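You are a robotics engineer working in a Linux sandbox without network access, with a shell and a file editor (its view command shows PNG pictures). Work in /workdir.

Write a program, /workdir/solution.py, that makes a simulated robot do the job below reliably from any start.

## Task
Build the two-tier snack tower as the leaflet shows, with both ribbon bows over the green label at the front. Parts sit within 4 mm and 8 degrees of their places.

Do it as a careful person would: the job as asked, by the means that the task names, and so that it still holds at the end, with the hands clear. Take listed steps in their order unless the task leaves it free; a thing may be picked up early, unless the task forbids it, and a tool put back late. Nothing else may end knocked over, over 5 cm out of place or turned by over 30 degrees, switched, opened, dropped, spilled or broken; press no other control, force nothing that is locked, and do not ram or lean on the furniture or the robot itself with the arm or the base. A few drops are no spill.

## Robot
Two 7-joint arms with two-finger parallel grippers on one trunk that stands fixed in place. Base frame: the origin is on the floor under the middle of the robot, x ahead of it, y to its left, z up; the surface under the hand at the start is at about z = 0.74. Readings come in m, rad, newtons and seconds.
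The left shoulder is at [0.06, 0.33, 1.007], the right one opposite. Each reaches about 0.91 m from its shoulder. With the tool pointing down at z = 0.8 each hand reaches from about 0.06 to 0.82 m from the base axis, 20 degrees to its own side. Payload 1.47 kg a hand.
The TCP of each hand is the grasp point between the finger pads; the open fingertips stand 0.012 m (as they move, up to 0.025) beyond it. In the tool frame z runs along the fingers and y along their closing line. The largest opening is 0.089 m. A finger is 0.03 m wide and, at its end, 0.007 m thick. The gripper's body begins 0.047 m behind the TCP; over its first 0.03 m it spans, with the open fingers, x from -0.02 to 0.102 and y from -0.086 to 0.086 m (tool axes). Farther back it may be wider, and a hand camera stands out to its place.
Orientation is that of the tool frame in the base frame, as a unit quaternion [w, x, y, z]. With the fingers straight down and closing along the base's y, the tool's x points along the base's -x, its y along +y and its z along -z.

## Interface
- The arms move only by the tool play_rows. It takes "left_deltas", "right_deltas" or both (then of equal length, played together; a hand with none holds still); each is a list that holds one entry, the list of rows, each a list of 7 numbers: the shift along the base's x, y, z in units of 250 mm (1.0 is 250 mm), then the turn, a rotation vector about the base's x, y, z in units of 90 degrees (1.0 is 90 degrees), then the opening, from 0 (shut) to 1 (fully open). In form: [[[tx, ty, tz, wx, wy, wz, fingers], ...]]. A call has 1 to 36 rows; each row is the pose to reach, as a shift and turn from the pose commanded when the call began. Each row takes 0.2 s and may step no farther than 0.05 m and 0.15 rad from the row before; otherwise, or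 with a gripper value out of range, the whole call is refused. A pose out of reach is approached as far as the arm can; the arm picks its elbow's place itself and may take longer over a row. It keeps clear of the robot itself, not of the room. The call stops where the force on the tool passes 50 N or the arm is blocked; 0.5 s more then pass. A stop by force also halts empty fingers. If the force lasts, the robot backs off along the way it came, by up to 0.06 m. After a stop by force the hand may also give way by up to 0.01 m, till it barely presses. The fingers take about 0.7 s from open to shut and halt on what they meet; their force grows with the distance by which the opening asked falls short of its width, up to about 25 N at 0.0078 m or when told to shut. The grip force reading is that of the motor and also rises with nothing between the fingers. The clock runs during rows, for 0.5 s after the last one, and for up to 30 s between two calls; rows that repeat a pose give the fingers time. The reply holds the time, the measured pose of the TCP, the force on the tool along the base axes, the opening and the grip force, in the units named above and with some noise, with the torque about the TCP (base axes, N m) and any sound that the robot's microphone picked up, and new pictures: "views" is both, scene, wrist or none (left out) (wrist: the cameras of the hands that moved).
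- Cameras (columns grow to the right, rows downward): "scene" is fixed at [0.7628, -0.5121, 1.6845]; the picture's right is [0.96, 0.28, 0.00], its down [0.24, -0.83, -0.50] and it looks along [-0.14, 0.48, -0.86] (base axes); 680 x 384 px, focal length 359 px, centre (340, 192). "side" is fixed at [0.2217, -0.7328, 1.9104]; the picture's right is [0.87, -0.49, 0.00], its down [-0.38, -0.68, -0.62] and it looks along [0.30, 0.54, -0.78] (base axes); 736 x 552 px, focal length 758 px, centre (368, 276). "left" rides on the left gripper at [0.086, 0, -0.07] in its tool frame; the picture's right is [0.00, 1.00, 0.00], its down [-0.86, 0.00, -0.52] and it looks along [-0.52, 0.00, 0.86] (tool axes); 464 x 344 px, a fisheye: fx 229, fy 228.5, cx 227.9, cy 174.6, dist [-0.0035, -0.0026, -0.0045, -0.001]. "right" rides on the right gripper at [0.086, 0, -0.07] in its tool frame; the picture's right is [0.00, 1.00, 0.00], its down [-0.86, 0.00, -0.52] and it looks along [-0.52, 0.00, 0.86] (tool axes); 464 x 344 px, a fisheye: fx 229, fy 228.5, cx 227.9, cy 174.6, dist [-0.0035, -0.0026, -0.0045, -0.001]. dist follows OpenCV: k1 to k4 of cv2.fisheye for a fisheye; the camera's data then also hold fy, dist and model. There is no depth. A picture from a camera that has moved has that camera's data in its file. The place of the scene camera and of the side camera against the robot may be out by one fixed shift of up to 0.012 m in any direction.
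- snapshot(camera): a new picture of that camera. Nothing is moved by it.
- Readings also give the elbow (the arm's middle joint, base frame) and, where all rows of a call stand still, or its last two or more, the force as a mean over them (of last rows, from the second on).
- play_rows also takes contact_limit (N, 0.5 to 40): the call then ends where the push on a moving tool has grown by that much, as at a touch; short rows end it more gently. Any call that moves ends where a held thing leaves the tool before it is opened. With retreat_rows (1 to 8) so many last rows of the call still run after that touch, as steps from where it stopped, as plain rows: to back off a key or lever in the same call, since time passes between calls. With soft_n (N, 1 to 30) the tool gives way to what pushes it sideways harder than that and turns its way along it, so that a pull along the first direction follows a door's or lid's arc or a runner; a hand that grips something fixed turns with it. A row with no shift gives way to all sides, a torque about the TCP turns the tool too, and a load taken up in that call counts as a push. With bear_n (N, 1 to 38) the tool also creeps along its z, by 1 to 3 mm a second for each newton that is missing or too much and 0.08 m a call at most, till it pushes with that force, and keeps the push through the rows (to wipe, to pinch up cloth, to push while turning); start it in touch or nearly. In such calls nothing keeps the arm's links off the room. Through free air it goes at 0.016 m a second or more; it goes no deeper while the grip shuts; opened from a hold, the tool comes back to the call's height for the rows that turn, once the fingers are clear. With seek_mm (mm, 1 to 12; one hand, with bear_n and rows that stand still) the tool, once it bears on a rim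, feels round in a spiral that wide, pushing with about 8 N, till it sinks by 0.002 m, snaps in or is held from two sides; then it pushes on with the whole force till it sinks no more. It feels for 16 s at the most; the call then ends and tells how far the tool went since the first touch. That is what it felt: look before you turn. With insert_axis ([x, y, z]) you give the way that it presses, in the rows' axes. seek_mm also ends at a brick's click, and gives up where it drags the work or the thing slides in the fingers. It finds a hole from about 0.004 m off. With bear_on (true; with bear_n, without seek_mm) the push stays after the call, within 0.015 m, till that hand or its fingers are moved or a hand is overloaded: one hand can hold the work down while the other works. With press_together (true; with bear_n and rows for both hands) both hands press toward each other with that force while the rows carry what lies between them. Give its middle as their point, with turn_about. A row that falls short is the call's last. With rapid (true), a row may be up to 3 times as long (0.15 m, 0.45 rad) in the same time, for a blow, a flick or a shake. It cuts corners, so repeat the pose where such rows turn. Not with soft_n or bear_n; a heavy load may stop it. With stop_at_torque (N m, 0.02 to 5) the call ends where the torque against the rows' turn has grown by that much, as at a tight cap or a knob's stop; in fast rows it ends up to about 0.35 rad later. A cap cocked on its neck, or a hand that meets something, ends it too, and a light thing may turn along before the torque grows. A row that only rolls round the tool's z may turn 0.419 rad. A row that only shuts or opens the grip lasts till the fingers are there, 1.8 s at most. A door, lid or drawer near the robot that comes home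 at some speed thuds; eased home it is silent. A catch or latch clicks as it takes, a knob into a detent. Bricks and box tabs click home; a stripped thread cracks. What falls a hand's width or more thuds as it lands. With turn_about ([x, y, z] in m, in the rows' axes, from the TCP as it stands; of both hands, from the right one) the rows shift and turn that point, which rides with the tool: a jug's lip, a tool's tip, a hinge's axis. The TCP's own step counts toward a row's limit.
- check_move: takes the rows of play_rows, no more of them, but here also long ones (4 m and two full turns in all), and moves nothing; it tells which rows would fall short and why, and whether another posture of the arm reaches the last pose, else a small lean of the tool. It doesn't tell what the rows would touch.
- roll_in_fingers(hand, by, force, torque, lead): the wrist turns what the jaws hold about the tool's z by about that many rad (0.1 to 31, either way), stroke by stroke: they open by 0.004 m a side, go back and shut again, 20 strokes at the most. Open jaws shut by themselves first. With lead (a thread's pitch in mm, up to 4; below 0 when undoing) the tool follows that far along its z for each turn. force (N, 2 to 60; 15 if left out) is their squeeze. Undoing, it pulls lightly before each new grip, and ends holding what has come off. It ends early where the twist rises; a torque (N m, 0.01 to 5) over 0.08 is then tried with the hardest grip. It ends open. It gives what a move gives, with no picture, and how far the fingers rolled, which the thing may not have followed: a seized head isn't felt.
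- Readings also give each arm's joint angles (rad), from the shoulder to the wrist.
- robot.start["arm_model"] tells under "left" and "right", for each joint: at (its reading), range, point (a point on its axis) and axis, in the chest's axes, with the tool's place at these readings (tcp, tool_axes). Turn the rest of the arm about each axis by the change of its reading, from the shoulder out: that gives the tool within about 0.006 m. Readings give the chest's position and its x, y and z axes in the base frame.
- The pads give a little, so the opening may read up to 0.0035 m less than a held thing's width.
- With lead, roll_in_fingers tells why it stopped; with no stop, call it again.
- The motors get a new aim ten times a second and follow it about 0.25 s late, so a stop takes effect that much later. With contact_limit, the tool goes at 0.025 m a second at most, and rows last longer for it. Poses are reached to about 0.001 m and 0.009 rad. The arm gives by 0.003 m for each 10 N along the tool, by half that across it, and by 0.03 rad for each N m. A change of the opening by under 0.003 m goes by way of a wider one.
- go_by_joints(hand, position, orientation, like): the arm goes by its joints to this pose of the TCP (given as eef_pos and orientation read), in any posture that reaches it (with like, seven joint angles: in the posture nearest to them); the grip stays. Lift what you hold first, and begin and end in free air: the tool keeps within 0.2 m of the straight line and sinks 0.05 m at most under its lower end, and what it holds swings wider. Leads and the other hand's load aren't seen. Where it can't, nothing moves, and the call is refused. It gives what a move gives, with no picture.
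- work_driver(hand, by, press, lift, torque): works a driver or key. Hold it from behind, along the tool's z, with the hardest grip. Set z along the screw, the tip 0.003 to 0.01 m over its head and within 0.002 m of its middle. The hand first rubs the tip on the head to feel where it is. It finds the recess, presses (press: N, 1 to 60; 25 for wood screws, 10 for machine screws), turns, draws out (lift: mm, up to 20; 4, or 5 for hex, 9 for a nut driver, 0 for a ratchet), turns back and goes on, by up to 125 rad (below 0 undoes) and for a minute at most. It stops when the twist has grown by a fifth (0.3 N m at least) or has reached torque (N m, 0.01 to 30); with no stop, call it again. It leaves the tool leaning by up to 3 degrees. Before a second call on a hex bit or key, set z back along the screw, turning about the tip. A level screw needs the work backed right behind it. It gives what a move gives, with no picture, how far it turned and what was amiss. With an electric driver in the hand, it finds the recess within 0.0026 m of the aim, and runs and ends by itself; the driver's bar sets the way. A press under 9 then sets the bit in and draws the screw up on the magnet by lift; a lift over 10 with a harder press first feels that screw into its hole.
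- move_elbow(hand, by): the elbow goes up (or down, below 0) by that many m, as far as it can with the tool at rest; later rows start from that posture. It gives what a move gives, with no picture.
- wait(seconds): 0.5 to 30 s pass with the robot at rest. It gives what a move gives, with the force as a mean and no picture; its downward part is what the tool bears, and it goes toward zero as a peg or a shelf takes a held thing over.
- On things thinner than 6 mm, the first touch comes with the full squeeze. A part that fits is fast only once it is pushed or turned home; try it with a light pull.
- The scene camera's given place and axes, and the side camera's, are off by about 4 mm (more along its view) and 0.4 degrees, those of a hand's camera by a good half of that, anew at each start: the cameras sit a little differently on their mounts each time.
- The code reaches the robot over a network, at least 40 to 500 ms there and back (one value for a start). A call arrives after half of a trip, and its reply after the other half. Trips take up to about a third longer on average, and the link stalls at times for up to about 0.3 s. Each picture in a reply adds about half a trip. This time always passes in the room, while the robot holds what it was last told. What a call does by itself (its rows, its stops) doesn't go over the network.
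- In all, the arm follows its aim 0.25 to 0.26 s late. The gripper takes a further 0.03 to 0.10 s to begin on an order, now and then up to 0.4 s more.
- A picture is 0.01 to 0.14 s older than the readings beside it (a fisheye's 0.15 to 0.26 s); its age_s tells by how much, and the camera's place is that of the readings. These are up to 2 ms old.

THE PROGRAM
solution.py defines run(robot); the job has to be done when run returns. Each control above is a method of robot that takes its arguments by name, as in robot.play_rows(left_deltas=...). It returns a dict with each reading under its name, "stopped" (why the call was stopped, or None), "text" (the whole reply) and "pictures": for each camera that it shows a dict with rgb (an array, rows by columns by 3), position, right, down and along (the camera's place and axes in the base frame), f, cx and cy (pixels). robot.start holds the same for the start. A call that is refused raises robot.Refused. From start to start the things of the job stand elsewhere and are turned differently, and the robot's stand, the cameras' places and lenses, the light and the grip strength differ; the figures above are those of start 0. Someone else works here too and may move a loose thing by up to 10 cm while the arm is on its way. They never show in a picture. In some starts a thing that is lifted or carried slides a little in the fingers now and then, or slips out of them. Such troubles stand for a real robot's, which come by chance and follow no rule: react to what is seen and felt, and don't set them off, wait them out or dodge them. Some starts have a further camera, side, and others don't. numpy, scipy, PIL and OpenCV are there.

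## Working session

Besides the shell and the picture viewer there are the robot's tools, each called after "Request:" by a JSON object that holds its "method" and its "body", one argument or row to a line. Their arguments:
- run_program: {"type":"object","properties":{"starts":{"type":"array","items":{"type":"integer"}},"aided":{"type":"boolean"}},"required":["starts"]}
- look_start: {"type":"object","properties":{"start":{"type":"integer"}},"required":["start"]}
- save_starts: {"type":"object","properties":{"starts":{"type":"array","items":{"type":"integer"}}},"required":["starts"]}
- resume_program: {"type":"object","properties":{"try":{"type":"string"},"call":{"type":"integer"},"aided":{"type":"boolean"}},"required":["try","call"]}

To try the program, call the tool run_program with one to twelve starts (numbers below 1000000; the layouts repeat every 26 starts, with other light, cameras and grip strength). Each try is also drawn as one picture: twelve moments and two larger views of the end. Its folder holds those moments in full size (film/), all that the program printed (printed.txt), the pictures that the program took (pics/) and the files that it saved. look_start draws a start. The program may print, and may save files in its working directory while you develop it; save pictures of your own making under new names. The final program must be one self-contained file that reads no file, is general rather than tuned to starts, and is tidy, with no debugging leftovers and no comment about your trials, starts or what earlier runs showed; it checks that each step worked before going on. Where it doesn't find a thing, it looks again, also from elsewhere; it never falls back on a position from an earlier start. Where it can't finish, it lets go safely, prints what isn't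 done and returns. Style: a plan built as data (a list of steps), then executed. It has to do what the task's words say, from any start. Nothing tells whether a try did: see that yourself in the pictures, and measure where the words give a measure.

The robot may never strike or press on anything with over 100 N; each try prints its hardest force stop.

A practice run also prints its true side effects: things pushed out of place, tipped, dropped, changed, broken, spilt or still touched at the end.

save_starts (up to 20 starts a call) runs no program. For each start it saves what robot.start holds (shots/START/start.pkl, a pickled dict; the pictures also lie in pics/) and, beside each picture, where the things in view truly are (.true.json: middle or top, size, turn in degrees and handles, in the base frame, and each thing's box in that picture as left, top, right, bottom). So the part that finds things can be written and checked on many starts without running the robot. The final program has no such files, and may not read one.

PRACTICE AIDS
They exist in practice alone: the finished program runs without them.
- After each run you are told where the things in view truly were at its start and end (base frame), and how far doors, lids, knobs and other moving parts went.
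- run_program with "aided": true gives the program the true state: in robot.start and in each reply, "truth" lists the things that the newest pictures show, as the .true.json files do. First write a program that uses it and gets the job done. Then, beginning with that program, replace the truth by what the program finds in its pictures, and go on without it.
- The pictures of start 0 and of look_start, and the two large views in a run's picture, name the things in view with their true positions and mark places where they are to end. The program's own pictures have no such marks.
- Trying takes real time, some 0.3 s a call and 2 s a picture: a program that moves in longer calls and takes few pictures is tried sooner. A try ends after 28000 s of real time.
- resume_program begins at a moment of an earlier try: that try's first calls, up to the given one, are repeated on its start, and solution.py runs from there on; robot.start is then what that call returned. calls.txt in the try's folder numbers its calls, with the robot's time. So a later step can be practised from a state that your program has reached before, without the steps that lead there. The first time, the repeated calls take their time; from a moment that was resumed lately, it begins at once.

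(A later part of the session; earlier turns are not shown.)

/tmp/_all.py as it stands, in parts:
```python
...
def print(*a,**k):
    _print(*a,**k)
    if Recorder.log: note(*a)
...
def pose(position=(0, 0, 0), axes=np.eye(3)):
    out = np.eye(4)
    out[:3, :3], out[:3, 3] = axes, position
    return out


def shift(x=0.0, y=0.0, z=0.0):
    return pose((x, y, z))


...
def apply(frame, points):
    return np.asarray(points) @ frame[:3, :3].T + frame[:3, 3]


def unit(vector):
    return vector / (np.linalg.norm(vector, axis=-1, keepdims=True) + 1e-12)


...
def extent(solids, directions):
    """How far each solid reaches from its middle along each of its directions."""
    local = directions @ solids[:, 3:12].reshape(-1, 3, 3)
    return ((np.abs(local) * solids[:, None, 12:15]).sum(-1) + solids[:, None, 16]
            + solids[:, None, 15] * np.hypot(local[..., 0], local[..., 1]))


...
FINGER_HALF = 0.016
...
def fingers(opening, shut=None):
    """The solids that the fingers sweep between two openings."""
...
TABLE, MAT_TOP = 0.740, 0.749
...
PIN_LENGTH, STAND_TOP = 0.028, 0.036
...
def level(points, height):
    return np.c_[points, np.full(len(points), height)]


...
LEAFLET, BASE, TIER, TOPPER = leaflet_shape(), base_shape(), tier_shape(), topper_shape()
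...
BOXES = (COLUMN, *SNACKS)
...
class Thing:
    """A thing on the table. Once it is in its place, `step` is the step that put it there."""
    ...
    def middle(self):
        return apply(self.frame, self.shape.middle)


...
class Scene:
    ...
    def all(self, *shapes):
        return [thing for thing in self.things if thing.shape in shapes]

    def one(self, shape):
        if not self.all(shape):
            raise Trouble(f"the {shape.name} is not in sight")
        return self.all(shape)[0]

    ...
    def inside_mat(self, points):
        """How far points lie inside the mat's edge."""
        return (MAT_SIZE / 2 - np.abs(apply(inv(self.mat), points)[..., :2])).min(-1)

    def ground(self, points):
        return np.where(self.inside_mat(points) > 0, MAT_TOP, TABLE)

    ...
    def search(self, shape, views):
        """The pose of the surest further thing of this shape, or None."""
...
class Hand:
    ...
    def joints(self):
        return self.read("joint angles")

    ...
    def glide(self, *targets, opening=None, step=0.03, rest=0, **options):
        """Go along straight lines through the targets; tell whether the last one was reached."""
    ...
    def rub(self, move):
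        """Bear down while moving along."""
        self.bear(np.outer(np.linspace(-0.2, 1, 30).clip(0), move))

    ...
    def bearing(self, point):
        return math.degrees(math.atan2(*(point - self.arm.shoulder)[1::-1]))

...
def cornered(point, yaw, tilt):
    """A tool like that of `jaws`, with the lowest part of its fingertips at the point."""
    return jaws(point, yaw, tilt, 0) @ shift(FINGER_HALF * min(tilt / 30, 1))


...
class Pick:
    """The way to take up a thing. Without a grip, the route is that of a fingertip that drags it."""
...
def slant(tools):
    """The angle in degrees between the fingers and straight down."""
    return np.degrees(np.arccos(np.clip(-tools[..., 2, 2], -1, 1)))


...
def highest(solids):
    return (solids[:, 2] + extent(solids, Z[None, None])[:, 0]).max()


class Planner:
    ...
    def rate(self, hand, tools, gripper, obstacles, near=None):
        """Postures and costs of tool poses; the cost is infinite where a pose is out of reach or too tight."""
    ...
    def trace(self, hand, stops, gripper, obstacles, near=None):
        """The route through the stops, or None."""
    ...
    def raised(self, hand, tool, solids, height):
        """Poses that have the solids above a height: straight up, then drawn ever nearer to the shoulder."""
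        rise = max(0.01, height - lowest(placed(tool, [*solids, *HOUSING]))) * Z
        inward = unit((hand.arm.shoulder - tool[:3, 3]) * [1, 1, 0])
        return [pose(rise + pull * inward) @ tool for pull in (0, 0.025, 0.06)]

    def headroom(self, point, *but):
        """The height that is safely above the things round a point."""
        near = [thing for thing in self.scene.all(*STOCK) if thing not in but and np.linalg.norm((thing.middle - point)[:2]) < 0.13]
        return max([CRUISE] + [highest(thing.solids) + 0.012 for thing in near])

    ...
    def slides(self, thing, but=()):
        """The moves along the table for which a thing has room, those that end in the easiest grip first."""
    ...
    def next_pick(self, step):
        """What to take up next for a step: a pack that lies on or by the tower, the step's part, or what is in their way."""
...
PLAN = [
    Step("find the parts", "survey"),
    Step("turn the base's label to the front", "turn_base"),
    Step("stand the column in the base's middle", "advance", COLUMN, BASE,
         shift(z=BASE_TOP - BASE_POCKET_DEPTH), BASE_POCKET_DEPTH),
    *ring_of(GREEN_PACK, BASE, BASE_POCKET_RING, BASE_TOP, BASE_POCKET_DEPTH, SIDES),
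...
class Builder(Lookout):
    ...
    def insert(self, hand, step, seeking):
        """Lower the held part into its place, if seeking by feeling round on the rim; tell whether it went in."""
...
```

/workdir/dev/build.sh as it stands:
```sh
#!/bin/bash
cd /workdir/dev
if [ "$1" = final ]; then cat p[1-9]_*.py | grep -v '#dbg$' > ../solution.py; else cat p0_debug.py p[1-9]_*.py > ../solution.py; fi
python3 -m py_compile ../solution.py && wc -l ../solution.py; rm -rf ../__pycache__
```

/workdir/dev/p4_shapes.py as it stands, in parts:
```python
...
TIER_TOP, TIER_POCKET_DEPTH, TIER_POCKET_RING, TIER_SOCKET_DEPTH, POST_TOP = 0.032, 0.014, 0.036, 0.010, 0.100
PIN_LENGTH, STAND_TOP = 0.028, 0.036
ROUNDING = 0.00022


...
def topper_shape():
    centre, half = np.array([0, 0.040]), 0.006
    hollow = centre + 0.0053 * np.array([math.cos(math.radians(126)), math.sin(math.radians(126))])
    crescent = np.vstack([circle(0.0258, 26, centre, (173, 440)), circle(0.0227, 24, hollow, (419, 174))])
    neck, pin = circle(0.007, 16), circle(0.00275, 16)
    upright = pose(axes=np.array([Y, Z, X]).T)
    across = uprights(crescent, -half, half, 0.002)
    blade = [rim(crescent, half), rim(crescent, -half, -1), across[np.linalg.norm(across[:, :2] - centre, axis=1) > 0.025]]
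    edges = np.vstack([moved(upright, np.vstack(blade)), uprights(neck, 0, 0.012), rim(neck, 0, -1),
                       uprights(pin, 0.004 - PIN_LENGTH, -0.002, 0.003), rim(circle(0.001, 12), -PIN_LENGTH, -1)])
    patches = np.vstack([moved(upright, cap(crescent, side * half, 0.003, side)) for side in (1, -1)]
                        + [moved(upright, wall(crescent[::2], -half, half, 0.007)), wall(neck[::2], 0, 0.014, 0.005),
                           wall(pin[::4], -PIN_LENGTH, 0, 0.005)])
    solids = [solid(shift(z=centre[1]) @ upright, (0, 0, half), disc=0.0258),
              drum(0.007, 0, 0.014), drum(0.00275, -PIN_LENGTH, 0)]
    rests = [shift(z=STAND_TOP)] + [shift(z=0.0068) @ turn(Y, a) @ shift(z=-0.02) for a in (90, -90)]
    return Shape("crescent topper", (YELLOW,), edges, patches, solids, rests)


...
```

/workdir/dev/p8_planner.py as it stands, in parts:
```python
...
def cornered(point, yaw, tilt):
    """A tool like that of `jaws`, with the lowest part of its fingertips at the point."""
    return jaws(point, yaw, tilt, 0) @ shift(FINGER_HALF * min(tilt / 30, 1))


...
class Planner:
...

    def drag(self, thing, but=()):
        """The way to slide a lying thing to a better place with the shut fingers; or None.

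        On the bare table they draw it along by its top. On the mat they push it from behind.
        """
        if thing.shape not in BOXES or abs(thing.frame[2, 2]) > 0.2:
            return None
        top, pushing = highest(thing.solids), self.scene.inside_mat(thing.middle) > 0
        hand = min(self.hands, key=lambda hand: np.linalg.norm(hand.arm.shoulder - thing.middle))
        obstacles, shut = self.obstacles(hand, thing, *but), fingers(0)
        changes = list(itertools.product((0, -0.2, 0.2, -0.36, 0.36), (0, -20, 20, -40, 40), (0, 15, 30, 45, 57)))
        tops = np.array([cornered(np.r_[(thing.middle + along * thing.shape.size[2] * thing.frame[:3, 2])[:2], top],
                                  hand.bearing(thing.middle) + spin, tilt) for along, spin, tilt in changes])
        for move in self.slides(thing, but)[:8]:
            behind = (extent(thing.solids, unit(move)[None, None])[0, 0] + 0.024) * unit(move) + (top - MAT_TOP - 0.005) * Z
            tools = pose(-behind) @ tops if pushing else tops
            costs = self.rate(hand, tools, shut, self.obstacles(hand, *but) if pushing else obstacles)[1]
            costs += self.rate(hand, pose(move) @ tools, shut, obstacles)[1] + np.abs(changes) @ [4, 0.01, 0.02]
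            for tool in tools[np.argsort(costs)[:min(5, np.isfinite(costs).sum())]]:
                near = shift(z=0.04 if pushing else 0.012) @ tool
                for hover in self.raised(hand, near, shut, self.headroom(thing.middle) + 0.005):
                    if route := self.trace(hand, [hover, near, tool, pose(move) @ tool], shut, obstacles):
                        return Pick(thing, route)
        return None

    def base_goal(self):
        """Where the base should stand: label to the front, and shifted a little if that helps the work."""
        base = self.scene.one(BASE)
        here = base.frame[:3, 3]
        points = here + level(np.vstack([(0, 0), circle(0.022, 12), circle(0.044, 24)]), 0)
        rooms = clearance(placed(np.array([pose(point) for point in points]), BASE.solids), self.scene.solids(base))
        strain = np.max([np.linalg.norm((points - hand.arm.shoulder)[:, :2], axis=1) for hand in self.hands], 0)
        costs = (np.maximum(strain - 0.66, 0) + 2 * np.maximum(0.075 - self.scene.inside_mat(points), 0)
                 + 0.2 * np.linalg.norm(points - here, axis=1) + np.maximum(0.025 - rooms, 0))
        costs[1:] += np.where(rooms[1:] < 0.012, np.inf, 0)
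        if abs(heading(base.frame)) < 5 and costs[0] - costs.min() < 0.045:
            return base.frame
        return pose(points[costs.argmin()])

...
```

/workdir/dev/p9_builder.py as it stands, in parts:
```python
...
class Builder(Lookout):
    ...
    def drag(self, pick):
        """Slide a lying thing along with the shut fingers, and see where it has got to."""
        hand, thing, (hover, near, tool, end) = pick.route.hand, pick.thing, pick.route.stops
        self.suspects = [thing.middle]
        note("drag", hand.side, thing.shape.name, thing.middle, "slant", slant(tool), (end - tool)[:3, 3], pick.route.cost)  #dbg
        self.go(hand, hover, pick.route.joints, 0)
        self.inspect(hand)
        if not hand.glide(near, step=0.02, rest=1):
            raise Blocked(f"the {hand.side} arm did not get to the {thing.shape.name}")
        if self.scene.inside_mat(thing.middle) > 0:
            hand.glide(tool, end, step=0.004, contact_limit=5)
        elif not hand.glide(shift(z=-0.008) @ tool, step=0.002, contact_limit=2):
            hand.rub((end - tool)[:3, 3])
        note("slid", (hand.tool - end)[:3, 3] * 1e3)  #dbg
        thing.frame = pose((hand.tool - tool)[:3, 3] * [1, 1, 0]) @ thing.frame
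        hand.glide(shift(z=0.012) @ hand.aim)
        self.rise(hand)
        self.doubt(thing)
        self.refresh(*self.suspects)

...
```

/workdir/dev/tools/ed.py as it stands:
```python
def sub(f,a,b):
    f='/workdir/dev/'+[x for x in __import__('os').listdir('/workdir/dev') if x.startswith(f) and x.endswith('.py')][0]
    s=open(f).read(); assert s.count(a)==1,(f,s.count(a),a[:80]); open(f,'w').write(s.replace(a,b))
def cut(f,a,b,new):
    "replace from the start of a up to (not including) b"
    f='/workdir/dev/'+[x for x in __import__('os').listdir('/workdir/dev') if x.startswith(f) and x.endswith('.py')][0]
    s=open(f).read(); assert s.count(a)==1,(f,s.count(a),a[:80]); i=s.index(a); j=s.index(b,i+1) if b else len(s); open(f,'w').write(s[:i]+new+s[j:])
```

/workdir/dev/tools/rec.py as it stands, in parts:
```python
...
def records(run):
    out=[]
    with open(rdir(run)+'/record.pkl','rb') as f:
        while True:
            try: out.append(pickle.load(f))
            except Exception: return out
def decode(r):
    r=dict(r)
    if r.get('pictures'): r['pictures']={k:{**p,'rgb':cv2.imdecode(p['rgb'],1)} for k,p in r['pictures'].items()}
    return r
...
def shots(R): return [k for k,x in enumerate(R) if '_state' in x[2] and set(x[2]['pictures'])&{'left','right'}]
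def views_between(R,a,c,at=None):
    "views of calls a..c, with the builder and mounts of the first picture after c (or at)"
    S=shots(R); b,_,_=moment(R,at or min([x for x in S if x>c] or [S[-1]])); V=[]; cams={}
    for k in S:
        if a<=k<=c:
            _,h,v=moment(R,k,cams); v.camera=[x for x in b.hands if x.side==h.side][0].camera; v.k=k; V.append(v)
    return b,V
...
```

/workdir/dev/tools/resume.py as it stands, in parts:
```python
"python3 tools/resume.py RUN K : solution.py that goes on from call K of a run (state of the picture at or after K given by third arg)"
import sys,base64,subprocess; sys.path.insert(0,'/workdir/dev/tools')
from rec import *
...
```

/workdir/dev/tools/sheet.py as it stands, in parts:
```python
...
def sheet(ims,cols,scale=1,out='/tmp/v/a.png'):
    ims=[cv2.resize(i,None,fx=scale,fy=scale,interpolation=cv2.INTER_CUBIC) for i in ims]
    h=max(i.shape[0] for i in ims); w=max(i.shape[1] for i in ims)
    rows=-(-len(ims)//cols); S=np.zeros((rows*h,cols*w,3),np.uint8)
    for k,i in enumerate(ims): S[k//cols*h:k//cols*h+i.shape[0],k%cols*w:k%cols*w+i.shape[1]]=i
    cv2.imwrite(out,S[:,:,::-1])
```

```bash
cd /workdir/dev; mkdir -p old/v0300; cp p*.py old/v0300/; cat tools/resume.py; cat > /tmp/e1.py <<'E'
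import sys; sys.path.insert(0,'/workdir/dev/tools')
from ed import *
sub('p8',"@ shift(FINGER_HALF * min(tilt / 30, 1))","@ shift(FINGER_HALF * np.clip(tilt / 30, -1, 1))")
cut('p8',"    def drag(self, thing, but=()):","    def base_goal",'''    def holds(self, thing, move):
        """The points where the shut fingertips can take a fallen thing along.

        They hook the crescent in its hollow. They push a box on the mat from behind, and draw one on the bare table by its top.
        """
        way, low = unit(move), float(self.scene.ground(thing.middle)) + 0.004
        if thing.shape is TOPPER:
            hollow, mouth = apply(thing.frame, level([HOLLOW], 0)[0, [2, 0, 1]]), thing.frame[:3, 1:3] @ unit(HOLLOW - CRESCENT)
            return [np.r_[(hollow + ahead * way)[:2], low + rise] for rise in (0, 0.012) for ahead in (0, 0.008) if way @ mouth < 0.4]
        points = thing.middle + np.outer((0, -0.2, 0.2, -0.36, 0.36), thing.shape.size[2] * thing.frame[:3, 2])
        if self.scene.inside_mat(thing.middle) < 0:
            return level(points[:, :2], highest(thing.solids) - 0.008)
        return level((points - (extent(thing.solids, way[None, None])[0, 0] + 0.024) * way)[:, :2], low + 0.001)

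    def drag(self, thing, but=()):
        """The way to slide a fallen thing to a better place with the shut fingers; or None."""
        if abs(thing.frame[2, 2]) > {TOPPER: 0.8, **dict.fromkeys(BOXES, 0.2)}.get(thing.shape, -1) or thing.middle[2] > MAT_TOP + 0.04:
            return None
        hand = min(self.hands, key=lambda hand: np.linalg.norm(hand.arm.shoulder - thing.middle))
        obstacles, shut = self.obstacles(hand, thing, *but), fingers(0)
        pushing = thing.shape in BOXES and self.scene.inside_mat(thing.middle) > 0
        changes = list(itertools.product(range(-160, 181, 20), (0, 15, 30, 45, 57, -30, -45)))
        attitudes = np.array([cornered((0, 0, 0), hand.bearing(thing.middle) + spin, tilt) for spin, tilt in changes])
        for move in self.slides(thing, but)[:12]:
            for point in self.holds(thing, move):
                tools = pose(point) @ attitudes
                costs = self.rate(hand, tools, shut, self.obstacles(hand, *but) if pushing else obstacles)[1]
                costs += self.rate(hand, pose(move) @ tools, shut, obstacles)[1] + np.abs(changes) @ [0.01, 0.02]
                for tool in tools[np.argsort(costs)[:min(3, np.isfinite(costs).sum())]]:
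                    near = shift(z=0.04) @ tool
                    for hover in self.raised(hand, near, shut, self.headroom(thing.middle) + 0.005):
                        if route := self.trace(hand, [hover, near, tool, pose(move) @ tool], shut, obstacles):
                            return Pick(thing, route)
        return None

''')
sub('p4',"PIN_LENGTH, STAND_TOP = 0.028, 0.036\n","PIN_LENGTH, STAND_TOP = 0.028, 0.036\nCRESCENT, HOLLOW = np.array([0, 0.040]), np.array([-0.0031, 0.0443])\n")
sub('p4',"""    centre, half = np.array([0, 0.040]), 0.006
    hollow = centre + 0.0053 * np.array([math.cos(math.radians(126)), math.sin(math.radians(126))])
""","""    centre, hollow, half = CRESCENT, HOLLOW, 0.006
""")
sub('p9',"""        if self.scene.inside_mat(thing.middle) > 0:
            hand.glide(tool, end, step=0.004, contact_limit=5)
        elif not hand.glide(shift(z=-0.008) @ tool, step=0.002, contact_limit=2):
            hand.rub((end - tool)[:3, 3])
""","""        if hand.glide(tool, step=0.002, contact_limit=2):
            hand.glide(end, step=0.004, contact_limit=5)
        else:
            hand.rub((end - tool)[:3, 3])
""")
E
python3 /tmp/e1.py; ./build.sh; cat env.py | head -20
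cat > /tmp/t124.py <<'E'
import sys,time; sys.path.insert(0,'/workdir/dev/tools')
from rec import *
for run,a,c in (('024_start121',467,473),('022_start54',686,692)):
    R=records(run)
    b,V=views_between(R,a,c)
    if not b.scene.all(TOPPER): b.scene.things.append(Thing(TOPPER,b.scene.search(TOPPER,V)))
    t=b.scene.one(TOPPER); t0=time.time()
    print('slides',[m[:2].round(3).tolist() for m in b.planner.slides(t)][:12], time.time()-t0)
    p=b.planner.next_pick(PLAN[-2]); print(time.time()-t0)
    if p: print(p.grip,p.route.hand.side,p.route.cost,[s[:3,3].round(3) for s in p.route.stops],slant(p.route.stops[2]),p.route.stops[2][:3,0].round(2),p.route.joints.round(2))
E
python3 /tmp/t124.py 2>&1 | tail -20 | cut -c1-330
```

```text
"python3 tools/resume.py RUN K : solution.py that goes on from call K of a run (state of the picture at or after K given by third arg)"
import sys,base64,subprocess; sys.path.insert(0,'/workdir/dev/tools')
from rec import *
run_,K=sys.argv[1],int(sys.argv[2]); R=records(run_); S=shots(R); k=int(sys.argv[3]) if len(sys.argv)>3 else max(s for s in S if s<=K)
cams={}
for s in [s for s in S if s<=k][-40:]: moment(R,s,cams)
st=R[k][2]['_state']; data=dict(st=st,cams=cams,model=R[0][2]['arm_model'])
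if run_<'017': st['things']=[(n,f@shift(z=-.002) if 'crescent' in n else f,i) for n,f,i in st['things']]
subprocess.run('/workdir/dev/build.sh')
open('/workdir/solution.py','a').write(f'''

_run=run
def run(robot):
    import base64,pickle
    D=pickle.loads(base64.b64decode({base64.b64encode(pickle.dumps(data))!r}))
    robot.start.setdefault('arm_model',D['model'])
    SH={{s.name:s for s in (*STOCK,STAND,LEAFLET)}}
    def survey(b,step):
        b.scene.mat=D['st']['mat']; b.scene.things=[Thing(SH[n],f,PLAN[i+1] if i else None) for n,f,i in D['st']['things']]
        for h in b.hands:
            m,held=D['st']['hands'][h.side]; h.camera.mount=m; h.held=held and Thing(SH[held[0]],held[1]); h.opening=0 if held else h.width
            if h.side in D['cams']: h.camera.mat,h.camera.wood=D['cams'][h.side]
        {os.environ.get('EXTRA','pass')}
    Builder.survey=survey; Builder.turn_base=lambda *a:None
    {os.environ.get('TAIL','pass')}
    _run(robot)
''')
print('state of picture',k,[n for n,f,i in st['things'] if not i])
2388 ../solution.py
import glob,pickle,sys,os,json
_src=''.join(open(f).read() for f in sorted(glob.glob('/workdir/dev/p[0-9]*_*.py')))
open('/tmp/_all.py','w').write(_src)
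exec(compile(_src,'/tmp/_all.py','exec'))
np.set_printoptions(precision=4,suppress=True,linewidth=160)
sys.path.insert(0,'/workdir/dev/tools')
def start_of(s): return pickle.load(open(f'/workdir/shots/{s}/start.pkl','rb'))
def truth_of(s):
    out={}
    for f in sorted(glob.glob(f'/workdir/shots/{s%26}/pics/*.true.json')):
        for t in json.load(open(f))['things']: out[(t['name'],*np.round(t['centre'],2))]=t
    return list(out.values())
SETS={4:'007_start4',22:'007_start22',3:'008_start3',5:'008_start5',9:'008_start9',13:'008_start13',14:'008_start14',16:'008_start16',23:'008_start23'}
def raw_views(s): return pickle.load(open(f'/workdir/runs/{SETS[s]}/views.pkl','rb'))
def room_of(s):
    h=[t for t in truth_of(s) if 'hoop' in t['name']][0]['centre']
    return np.array([round(h[0]/.05-11.6)*.05+.62,round((h[1]+.04)/.05)*.05+.29,0])
def P(p): return {k:(np.array(v) if k in('position','right','down','along') else v) for k,v in p.items()}
from sheet import sheet
def tool_of(st,h): return pose(st[f'{h}_eef_pos'],Rotation.from_quat(np.roll(st[f'{h}_orientation'],-1)).as_matrix())
[473] search crescent topper resting [ 0.7019 -0.0498  0.767 ] 0.329 2.25 0.62
slides [[-0.05, -0.087], [-0.035, -0.061], [-0.0, -0.1], [-0.02, -0.035], [-0.0, -0.07], [-0.0, -0.04], [0.02, -0.035], [0.035, -0.061], [0.05, -0.087], [0.035, -0.02], [0.04, 0.0], [0.035, 0.02]] 0.20054292678833008
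0.9032540321350098
None right 1.3737176160765259 [array([ 0.709, -0.05 ,  0.99 ]), array([ 0.709, -0.05 ,  0.832]), array([ 0.709, -0.05 ,  0.792]), array([ 0.659, -0.137,  0.792])] 56.99999999999999 [0.24 0.49 0.84] [ 0.44  0.47 -0.23  1.64  1.38  0.78 -1.78]
[692] search crescent topper resting [ 0.7458 -0.2288  0.7554] -0.089 2.29 0.7
slides [[-0.087, -0.05], [-0.061, -0.035], [-0.02, -0.035], [-0.035, -0.061], [-0.05, -0.087], [-0.0, -0.07], [-0.0, -0.1], [-0.035, -0.02], [-0.0, -0.04], [0.0, 0.04], [0.0, 0.07], [0.0, 0.1]] 0.13747668266296387
0.40538668632507324
None right 0.9721148926441958 [array([ 0.773, -0.229,  0.902]), array([ 0.773, -0.229,  0.822]), array([ 0.773, -0.229,  0.782]), array([ 0.687, -0.279,  0.782])] 29.999999999999993 [0.57 0.65 0.5 ] [ 0.09  0.69 -0.04  1.4   0.58  0.75 -1.15]
```

```bash
cd /workdir/dev; python3 tools/resume.py 024_start121 473; sed -n 470,478p ../runs/024_start121/calls.txt | cut -c1-150; grep -n "^\[47[0-9]\]" ../runs/024_start121/notes.txt | cut -c1-150
```

```text
2388 ../solution.py
state of picture 473 ['leaflet', 'base', "topper's stand"]
470 840.8 s go_by_joints
471 841.7 s play_rows
472 844.1 s go_by_joints
473 845.0 s play_rows
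474 849.6 s go_by_joints
475 850.5 s play_rows
476 852.6 s go_by_joints
477 853.7 s play_rows
478 855.7 s go_by_joints
270:[473] follow upper tier [0.08 0.29 0.19] 0.1 0.976 209
271:[473] search crescent topper resting [ 0.7019 -0.0498  0.7671] 0.33 2.26 0.63
272:[473] STEP put the crescent in the post 845
273:[473] Trouble, put the crescent in the post: no grip on the crescent topper was found.
274:[479] follow upper tier [ 0.14 -0.13  0.13] 0.208 0.91 256
```

Request:
{"method": "resume_program", "body": {
  "try": "024_start121",
  "call": 473
}}

```text
start 121: the program ran to its end; ended at 1144 s after 146 calls; force stops 0; side effects: none; picture: runs/025_start121/film.png
truly, at the start (base frame, m): tower base middle [0.645, 0.04, 0.765], turned -90.0 degrees; pandan wafer pack middle [0.558, 0.411, 0.795], turned 123.0 degrees; chocolate wafer pack middle [0.649, 0.318, 0.795], turned -69.0 degrees; pandan wafer pack middle [0.447, 0.093, 0.751], turned -94.0 degrees; chocolate wafer pack middle [0.613, 0.41, 0.795], turned 85.0 degrees; pandan wafer pack middle [0.872, 0.344, 0.786], turned -19.0 degrees; chocolate wafer pack middle [0.788, 0.524, 0.786], turned -137.0 degrees; pandan wafer pack middle [0.548, 0.234, 0.795], turned -42.0 degrees; chocolate wafer pack middle [0.702, 0.395, 0.795], turned -176.0 degrees; toffee bar middle [0.74, 0.177, 0.784], turned 147.0 degrees; toffee bar middle [0.644, 0.506, 0.775], turned 145.0 degrees; toffee bar middle [0.773, 0.233, 0.784], turned 42.0 degrees; toffee bar middle [0.701, 0.519, 0.775], turned 132.0 degrees; card column middle [0.542, -0.117, 0.796], turned 171.0 degrees; upper tier middle [0.74, -0.15, 0.799], turned -90.0 degrees; large ribbon hoop middle [0.631, -0.29, 0.762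], turned -90.0 degrees
truly, at the end (base frame, m): tower base middle [0.645, 0.04, 0.765], turned -90.0 degrees; pandan wafer pack middle [0.645, -0.026, 0.809], turned -180.0 degrees; chocolate wafer pack middle [0.692, -0.006, 0.809], turned -135.0 degrees; pandan wafer pack middle [0.58, 0.04, 0.809], turned -90.0 degrees; chocolate wafer pack middle [0.599, -0.006, 0.809], turned 135.0 degrees; pandan wafer pack middle [0.645, 0.106, 0.809], turned 0.0 degrees; chocolate wafer pack middle [0.599, 0.086, 0.809], turned 45.0 degrees; pandan wafer pack middle [0.712, 0.04, 0.809], turned 90.0 degrees; chocolate wafer pack middle [0.692, 0.086, 0.809], turned 135.0 degrees; toffee bar middle [0.646, 0.076, 0.9], turned 179.0 degrees; toffee bar middle [0.645, 0.003, 0.9], turned 179.0 degrees; toffee bar middle [0.61, 0.041, 0.9], turned 89.0 degrees; toffee bar middle [0.682, 0.039, 0.9], turned 88.0 degrees; card column middle [0.645, 0.04, 0.81], turned -91.0 degrees; upper tier middle [0.646, 0.04, 0.897], turned 179.0 degrees; large ribbon hoop middle [0.635, 0.043, 0.794], turned -90.0 degrees
Trouble, put the crescent in the post: no grip on the crescent topper was found.
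The tower is built.
```

```bash
cd /workdir/dev; cut -c1-160 ../runs/025_start121/notes.txt | grep -v "follow\|SOUND" | head -50
```

```text
[0] STEP find the parts 845
[0] STEP turn the base's label to the front 845
[0] STEP put the crescent in the post 845
[0] Trouble, put the crescent in the post: no grip on the crescent topper was found.
[8] search crescent topper resting [ 0.7035 -0.0515  0.7669] 0.363 2.11 0.72
[8] STEP put the crescent in the post 858
[8] drag right crescent topper [ 0.7035 -0.0515  0.7669] slant 57 [-0.05 -0.09  0.  ] 1.38
[15] short right [ 0.04  0.06 -0.  ] stopped in row 8 (right hand): the force on the tool changed by as much as was asked; the  [ 0.2 -0.4  0.2]
[15] slid [36.34 64.98 -0.21]
[25] search crescent topper resting [ 0.6938 -0.0617  0.7491] -0.403 1.99 0.45
[25] STEP put the crescent in the post 897
[25] drag right crescent topper [ 0.6938 -0.0617  0.7491] slant 57 [-0.09 -0.05  0.  ] 1.08
[31] short right [0.07 0.04 0.  ] stopped in row 7 (right hand): the force on the tool changed by as much as was asked; the  [-0.3  0.1 -0.3]
[31] slid [68.54 38.58  1.39]
[48] search crescent topper resting [ 0.6893 -0.0692  0.748 ] 0.774 1.94 0.51
[48] STEP put the crescent in the post 948
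[48] drag right crescent topper [ 0.6893 -0.0692  0.748 ] slant 45 [-0.09 -0.05  0.  ] 1.08
[55] short right [0.07 0.04 0.  ] stopped in row 7 (right hand): the force on the tool changed by as much as was asked; the  [-0.5  1.   0. ]
[55] slid [70.34 40.39  0.03]
[64] search crescent topper resting [ 0.6724 -0.0685  0.7662] 0.319 2.08 0.68
[64] STEP put the crescent in the post 984
[64] drag right crescent topper [ 0.6724 -0.0685  0.7662] slant 57 [-0.05 -0.09  0.  ] 1.81
[69] short right [ 0.0003 -0.0005  0.0051] stopped in row 20 (right hand): the force on the tool changed by as much as was asked; the [ 0.8  0.  -0.7]
[70] bear   [1.  3.  5.1]
[70] slid [ 0.99  0.97 -7.61]
[80] search crescent topper resting [ 0.6374 -0.1526  0.7555] 0.00888 2.17 0.66
[80] STEP put the crescent in the post 1.02e+03
[80] fetch right crescent topper [ 0.6374 -0.1526  0.7555] slant 2.95 0.051 0.007 1.03
[83] track crescent topper [-0.64  0.18 -0.24] 1.13 0.57 142
[87] gripped 0.001 [-0.19  0.17  0.46] 0.154 [-0.1  0.5 -0.4]
[89] set down [ 0.4276 -0.0429  0.7468] [-0.77  0.64  0.  ] 8.54e-07
[91] measure crescent topper [-0.06  0.06  0.36] 1.19 0.7 120
[93] short right [-0.0006 -0.0005  0.0149] stopped in row 9 (right hand): the force on the tool changed by as much as was asked; the  [-0.7 -0.5  0.4]
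[93] down at [ 0.08 -0.55 -1.51]
[97] track crescent topper [ 0.19 -1.45  0.  ] 1 0.637 135
[97] STEP put the crescent in the post 1.06e+03
[97] fetch right crescent topper [ 0.4141 -0.0324  0.7468] slant 57 0.051 0.007 1.16
[101] track crescent topper [ 0.63 -0.25 -0.07] 0.0842 0.518 110
[105] gripped 0.0012 [ 0.28 -0.21 -0.38] 0.139 [ 0.  -0.5  0.2]
[112] measure crescent topper [ 0.28 -0.22 -0.21] 1.47 0.842 101
[115] short right [0.0003 0.0007 0.0034] stopped in row 15 (right hand): the force on the tool changed by as much as was asked; the [ 0.5 -0.1  0.3]
[115] INSERT put the crescent in the post back to front [-0.093   0.7667  0.5492] 0.321 [ 0.5 -0.1  0.3]
[119] track crescent topper [-0.18 -1.75  0.4 ] 1.24 0.71 93
[119] STEP put the crescent in the post 1.09e+03
[119] fetch left crescent topper [0.6455 0.0379 0.9652] slant 1.35 0.051 0.007 2.36
[123] track crescent topper [0.63 0.12 0.18] 0.664 0.851 101
[127] gripped 0.0008 [-0.0496 -0.0027  0.0422] 0.188 [-0.8 -0.2  0.1]
[131] measure crescent topper [ 0.22  1.27 -0.24] 1.45 0.798 104
[134] short left [ 0.0003 -0.001   0.0034] stopped in row 15 (left hand): the force on the tool changed by as much as was asked; the  [-0.6  0.6  1.6]
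[134] INSERT put the crescent in the post [ 0.1171 -0.6468  0.7326] 0.284 [-0.6  0.6  1.6]
```

View /workdir/runs/025_start121/film.png

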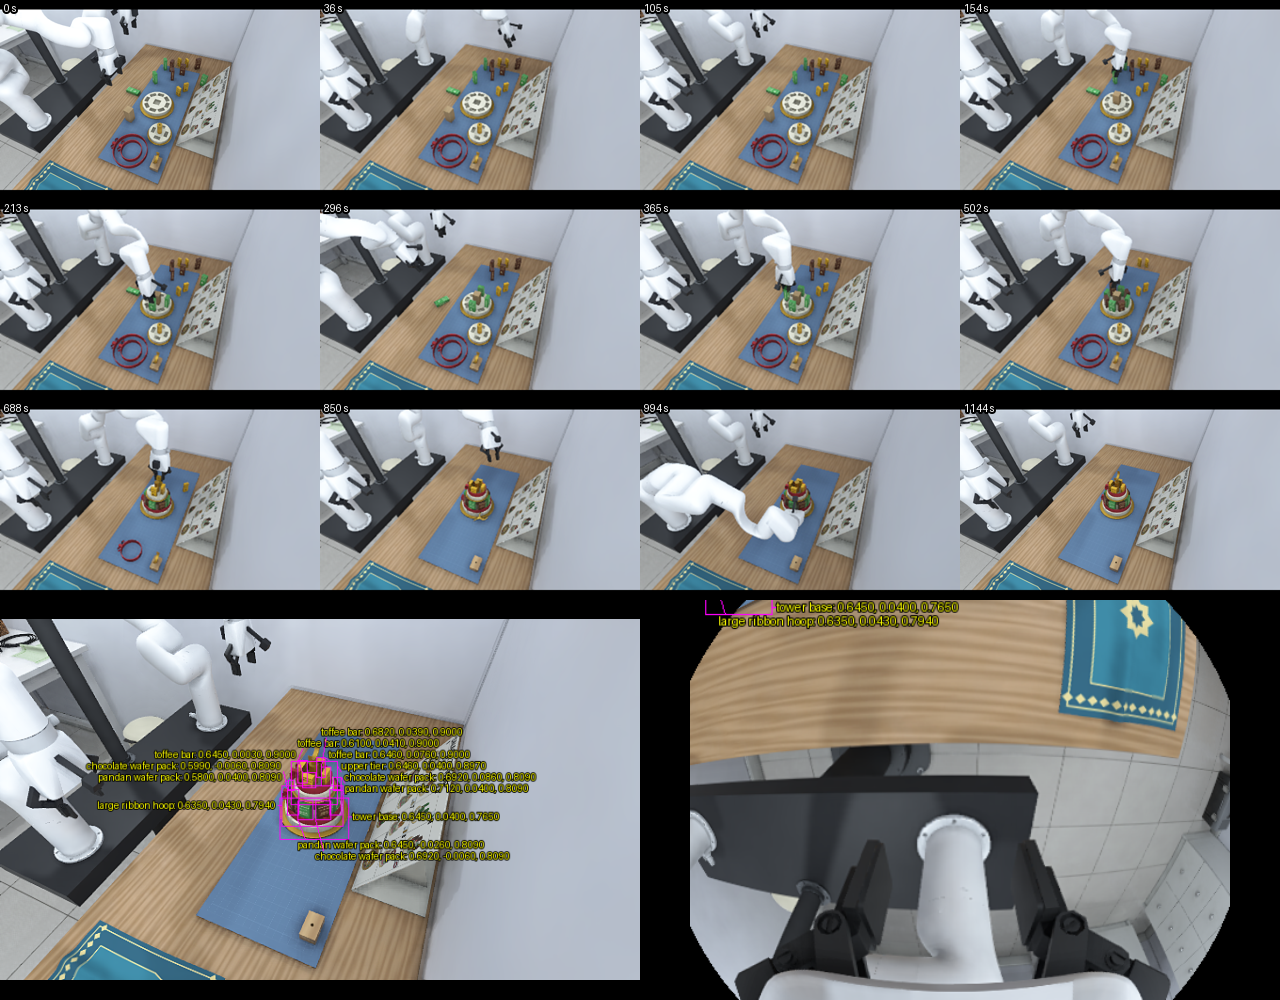

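```bash
cd /workdir/dev; python3 tools/resume.py 022_start54 692; sed -n 690,694p ../runs/022_start54/calls.txt | cut -c1-150; python3 - <<'E'
import sys; sys.path.insert(0,'/workdir/dev/tools')
from rec import *
R=records('022_start54'); print([(k,R[k][0],R[k][2].get('clock')) for k in range(690,695)])
E
```

```text
2388 ../solution.py
state of picture 692 ['leaflet', 'base', "topper's stand"]
690 1239.4 s play_rows
691 1244.7 s go_by_joints
692 1245.6 s play_rows
693 1247.7 s go_by_joints
694 1248.6 s play_rows
[(690, 'play_rows', 1234.9), (691, 'go_by_joints', 1238.6), (692, 'play_rows', 1239.4), (693, 'go_by_joints', 1244.7), (694, 'play_rows', 1245.6)]
```

Request:
{"method": "resume_program", "body": {
  "try": "022_start54",
  "call": 692
}}

```text
start 54: the program ran to its end; ended at 1456 s after 109 calls; force stops 1, the hardest at 61 N; side effects: none; picture: runs/026_start54/film.png
truly, at the start (base frame, m): tower base middle [0.595, -0.16, 0.765], turned -90.0 degrees; pandan wafer pack middle [0.77, 0.096, 0.795], turned 133.0 degrees; chocolate wafer pack middle [0.597, 0.111, 0.795], turned -95.0 degrees; pandan wafer pack middle [0.569, 0.012, 0.795], turned 64.0 degrees; chocolate wafer pack middle [0.746, 0.198, 0.795], turned -50.0 degrees; pandan wafer pack middle [0.691, 0.322, 0.786], turned 18.0 degrees; chocolate wafer pack middle [0.63, 0.316, 0.786], turned -108.0 degrees; pandan wafer pack middle [0.388, -0.01, 0.759], turned -11.0 degrees; chocolate wafer pack middle [0.634, 0.217, 0.795], turned 110.0 degrees; toffee bar middle [0.491, 0.217, 0.784], turned -98.0 degrees; toffee bar middle [0.76, 0.316, 0.775], turned 53.0 degrees; toffee bar middle [0.748, -0.139, 0.784], turned -23.0 degrees; toffee bar middle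 [0.773, 0.151, 0.784], turned 4.0 degrees; card column middle [0.469, -0.335, 0.796], turned 88.0 degrees; upper tier middle [0.69, -0.35, 0.799], turned -90.0 degrees; large ribbon hoop middle [0.581, -0.49, 0.762], turned -90.0 degrees
truly, at the end (base frame, m): tower base middle [0.595, -0.16, 0.765], turned -90.0 degrees; pandan wafer pack middle [0.592, -0.226, 0.81], turned 0.0 degrees; chocolate wafer pack middle [0.636, -0.221, 0.817], turned -137.0 degrees; pandan wafer pack middle [0.661, -0.159, 0.809], turned 90.0 degrees; chocolate wafer pack middle [0.642, -0.113, 0.809], turned -45.0 degrees; pandan wafer pack middle [0.594, -0.093, 0.809], turned 180.0 degrees; chocolate wafer pack middle [0.548, -0.207, 0.809], turned -46.0 degrees; pandan wafer pack middle [0.529, -0.164, 0.811], turned 90.0 degrees; chocolate wafer pack middle [0.534, -0.121, 0.816], turned -134.0 degrees; toffee bar middle [0.505, 0.2, 0.784], turned -108.0 degrees; toffee bar middle [0.552, -0.1, 0.868], turned 143.0 degrees; toffee bar middle [0.605, -0.192, 0.816], turned 4.0 degrees; toffee bar middle [0.594, -0.197, 0.886], turned -3.0 degrees; card column middle [0.596, -0.16, 0.81], turned -90.0 degrees; upper tier middle [0.51, -0.028, 0.799], turned 73.0 degrees; large ribbon hoop middle [0.624, -0.111, 0.814], turned -129.0 degrees
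Trouble, put the crescent in the post: no grip on the crescent topper was found.
Trouble, put the crescent in the post: the crescent topper is not where it was.
Trouble, put the crescent in the post: the crescent topper looks different from close by.
Trouble, put the crescent in the post: no grip on the crescent topper was found.
Trouble, put the crescent in the post: no grip on the crescent topper was found.
Trouble, put the crescent in the post: no grip on the crescent topper was found.
Trouble, put the crescent in the post: no grip on the crescent topper was found.
Trouble, put the crescent in the post: no grip on the crescent topper was found.
Trouble, put the crescent in the post: no grip on the crescent topper was found.
Trouble, put the crescent in the post: no grip on the crescent topper was found.
Trouble, put the crescent in the post: the crescent topper is not where it was.
Trouble, put the crescent in the post: the crescent topper looks different from close by.
Trouble, put the crescent in the post: the crescent topper looks different from close by.
Trouble, put the crescent in the post: no grip on the crescent topper was found.
Not done: put the crescent in the post.
Not done: check the whole tower.
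```

```bash
cd /workdir/dev; cut -c1-150 ../runs/026_start54/notes.txt | grep -v "SOUND" | head -12; grep -c short ../runs/026_start54/notes.txt; python3 - <<'E'
import sys; sys.path.insert(0,'/workdir/dev/tools')
from rec import *
R=records('026_start54'); S=shots(R)
print([(k,str(x[2].get('stopped'))[:60]) for k,x in enumerate(R) if x[2].get('stopped')])
sheet([decode(R[k][2])['pictures'][[s for s in R[k][2]['pictures'] if s in('left','right')][0]]['rgb'] for k in S[:3]],3)
E
```

```text
[0] STEP find the parts 1.24e+03
[0] STEP turn the base's label to the front 1.24e+03
[0] STEP put the crescent in the post 1.24e+03
[0] Trouble, put the crescent in the post: no grip on the crescent topper was found.
[8] follow upper tier [ 1.67  0.59 -0.09] 0.251 0.357 283
[8] search crescent topper resting [ 0.5433 -0.1011  0.845 ] 0.999 2.39 0.43
[8] search crescent topper leaning [ 0.5502 -0.0921  0.8761] -0.818 2.39 0.39
[8] STEP put the crescent in the post 1.25e+03
[8] fetch right crescent topper [ 0.5502 -0.0921  0.8761] slant 50.5 0.051 0.007 0.129
[12] gone crescent topper [ 0.5502 -0.0921  0.8761] 909 513 0.352 122
[12] Trouble, put the crescent in the post: the crescent topper is not where it was.
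[19] follow upper tier [0.37 0.85 0.19] 0.612 0.243 255
0
[]
```

View /tmp/v/a.png

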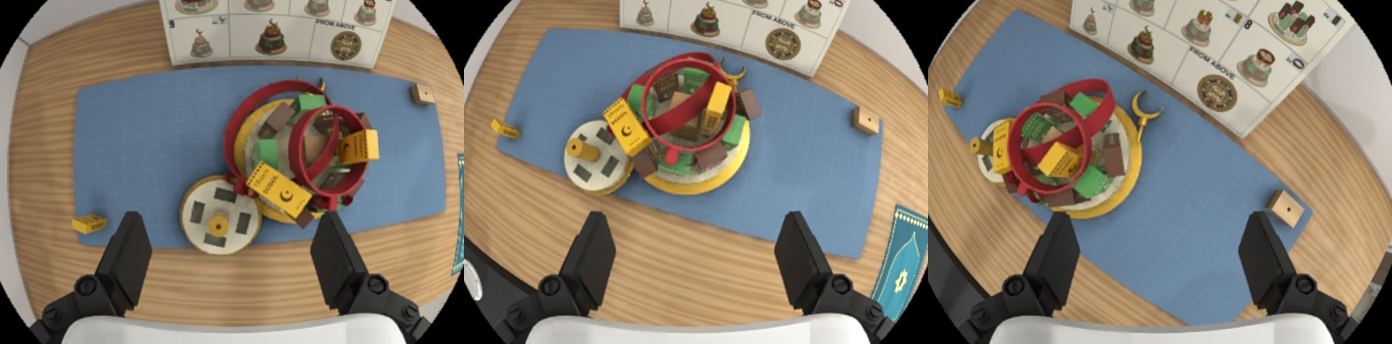

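```bash
cd /workdir/dev; cat > /tmp/e2.py <<'E'
import sys; sys.path.insert(0,'/workdir/dev/tools')
from ed import *
cut('p8',"    def holds(self, thing, move):","    def base_goal",'''    def holds(self, thing, way):
        """The points, the best first, from which the shut fingertips can take a fallen thing along.

        They hook the crescent in its hollow. They push a box on the mat from behind, and draw one on the bare table by its top.
        """
        low = self.scene.ground(thing.middle) + 0.004
        if thing.shape is TOPPER:
            hollow = apply(thing.frame, HOLLOW)
            catches = way @ unit(hollow - apply(thing.frame, CRESCENT)) < 0.4
            return [np.r_[(hollow + ahead * way)[:2], low + rise] for rise in (0, 0.012) for ahead in (0, 0.008) if catches]
        points = thing.middle + np.outer((0, -0.2, 0.2, -0.36, 0.36), thing.shape.size[2] * thing.frame[:3, 2])
        if self.scene.inside_mat(thing.middle) < 0:
            return level(points[:, :2], highest(thing.solids) - 0.008)
        return level((points - (extent(thing.solids, way[None, None])[0, 0] + 0.024) * way)[:, :2], low + 0.001)

    def drag(self, thing, but=()):
        """The way to slide a fallen thing to a better place with the shut fingers; or None."""
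        lying = abs(thing.frame[2, 2]) < (0.8 if thing.shape is TOPPER else 0.2) and thing.middle[2] < MAT_TOP + 0.04
        if thing.shape not in (*BOXES, TOPPER) or not lying:
            return None
        hand = min(self.hands, key=lambda hand: np.linalg.norm(hand.arm.shoulder - thing.middle))
        obstacles, shut = self.obstacles(hand, thing, *but), fingers(0)
        pushing = thing.shape in BOXES and self.scene.inside_mat(thing.middle) > 0
        changes = list(itertools.product(range(-160, 181, 20), (0, 15, 30, 45, 57, -30, -45)))
        attitudes = np.array([cornered((0, 0, 0), hand.bearing(thing.middle) + spin, tilt) for spin, tilt in changes])
        for move in [move for move in self.slides(thing, but) if len(self.holds(thing, unit(move)))][:8]:
            points = self.holds(thing, unit(move))
            tools = np.vstack([pose(point) @ attitudes for point in points])
            costs = np.add.outer(0.4 * np.arange(len(points)), np.abs(changes) @ [0.01, 0.02]).ravel()
            costs += self.rate(hand, tools, shut, self.obstacles(hand, *but) if pushing else obstacles)[1]
            costs += self.rate(hand, pose(move) @ tools, shut, obstacles)[1]
            for tool in tools[np.argsort(costs)[:min(8, np.isfinite(costs).sum())]]:
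                near = shift(z=0.04) @ tool
                for hover in self.raised(hand, near, shut, self.headroom(thing.middle) + 0.005):
                    if route := self.trace(hand, [hover, near, tool, pose(move) @ tool], shut, obstacles):
                        return Pick(thing, route)
        return None

''')
sub('p4',"CRESCENT, HOLLOW = np.array([0, 0.040]), np.array([-0.0031, 0.0443])\n","CRESCENT, HOLLOW = np.array([0, 0, 0.040]), np.array([0, -0.0031, 0.0443])\n")
sub('p4',"    centre, hollow, half = CRESCENT, HOLLOW, 0.006\n","    centre, hollow, half = CRESCENT[1:], HOLLOW[1:], 0.006\n")
E
python3 /tmp/e2.py; ./build.sh; python3 /tmp/t124.py 2>&1 | grep -v slides | cut -c1-300
cat ../runs/02[34]_*/notes.txt | python3 -c "
import sys,re,numpy as np
rows=[]
for l in sys.stdin:
    m=re.match(r'\[\d+\] follow (base|upper tier) \[(.*)\] (\S+) (\S+) (\S+)',l)
    if m: rows.append((np.linalg.norm(np.array(m[2].split(),float)),float(m[3]),float(m[4]),float(m[5])))
r=np.array(rows)
for a,b in ((0,20),(20,30),(30,45),(45,70),(70,120),(120,999)):
    s=r[(r[:,3]>a)&(r[:,3]<=b)]; g=s[s[:,2]>.7]
    print(a,b,len(s),len(g), (np.percentile(g[:,0],[50,90,100]).round(2),np.percentile(g[:,1],[50,90,100]).round(2)) if len(g) else '')
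"; grep -h "drag" ../runs/02[0-4]_*/notes.txt | cut -c1-110 | head -20; grep -l "\] drag" ../runs/02[0-4]_*/notes.txt
```

```text
2391 ../solution.py
[473] search crescent topper resting [ 0.7019 -0.0498  0.767 ] 0.329 2.25 0.62
0.7603368759155273
None right 1.3737176160765259 [array([ 0.709, -0.05 ,  0.99 ]), array([ 0.709, -0.05 ,  0.832]), array([ 0.709, -0.05 ,  0.792]), array([ 0.659, -0.137,  0.792])] 56.99999999999999 [0.24 0.49 0.84] [ 0.44  0.47 -0.23  1.64  1.38  0.78 -1.78]
[692] search crescent topper resting [ 0.7458 -0.2288  0.7554] -0.089 2.29 0.7
0.5794446468353271
None right 0.03660700539083875 [array([ 0.773, -0.229,  0.9  ]), array([ 0.773, -0.229,  0.831]), array([ 0.773, -0.229,  0.791]), array([ 0.686, -0.279,  0.791])] 15.000000000000018 [0.64 0.72 0.26] [ 0.1   0.82 -0.01  1.1   0.21  1.04 -0.85]
0 20 35 31 (array([0.57, 1.53, 3.01]), array([0.  , 0.88, 1.8 ]))
20 30 47 42 (array([0.32, 0.85, 3.65]), array([0.28, 1.06, 3.75]))
30 45 86 82 (array([0.31, 0.87, 4.1 ]), array([0.2 , 0.72, 2.37]))
45 70 129 125 (array([0.36, 0.81, 6.19]), array([0.14, 0.32, 1.2 ]))
70 120 459 458 (array([0.34, 0.81, 7.09]), array([0.1 , 0.32, 1.85]))
120 999 528 527 (array([0.33, 0.73, 6.02]), array([0.06, 0.27, 1.01]))
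[480] drag left toffee bar [0.7406 0.0698 0.757 ] slant 15 [0.   0.04 0.  ] 1.44
[496] drag left toffee bar [0.7401 0.0707 0.757 ] slant 15 [0.   0.04 0.  ] 1.34
[512] drag left toffee bar [0.7397 0.0718 0.757 ] slant 15 [0.   0.04 0.  ] 1.24
[528] drag left toffee bar [0.7394 0.0731 0.757 ] slant 15 [0.   0.04 0.  ] 1.13
[544] drag left toffee bar [0.7391 0.0742 0.757 ] slant 15 [0.   0.04 0.  ] 1.03
[560] drag left toffee bar [0.7388 0.0756 0.757 ] slant 15 [0.   0.04 0.  ] 0.924
[576] drag left toffee bar [0.7384 0.077  0.757 ] slant 15 [0.   0.04 0.  ] 0.806
[592] drag left toffee bar [0.7381 0.078  0.757 ] slant 15 [0.   0.04 0.  ] 0.707
[608] drag left toffee bar [0.7378 0.079  0.757 ] slant 15 [0.   0.04 0.  ] 0.636
[624] drag left toffee bar [0.7378 0.0793 0.757 ] slant 15 [0.   0.04 0.  ] 0.619
[640] drag left toffee bar [0.7377 0.0803 0.757 ] slant 15 [0.   0.04 0.  ] 0.549
[656] drag left toffee bar [0.7373 0.0811 0.757 ] slant 15 [0.   0.04 0.  ] 0.448
[672] drag left toffee bar [0.7372 0.0817 0.757 ] slant 15 [0.   0.04 0.  ] 0.412
[688] drag left toffee bar [0.7369 0.0828 0.757 ] slant 15 [0.   0.04 0.  ] 0.316
[502] drag left toffee bar [0.7343 0.0521 0.757 ] slant 30 [0.  0.1 0. ] 1.27
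[118] drag left green pack [0.8524 0.185  0.759 ] slant 45 [-0.02    0.0346  0.    ] 0.172
[549] drag left brown pack [0.3926 0.0005 0.759 ] slant 8.54e-07 [-0.05 -0.09  0.  ] 0.00805
[141] drag left green pack [0.8526 0.1852 0.759 ] slant 45 [-0.02    0.0346  0.    ] 0.171
../runs/021_start40/notes.txt
../runs/022_start75/notes.txt
../runs/023_start107/notes.txt
../runs/024_start107/notes.txt
```

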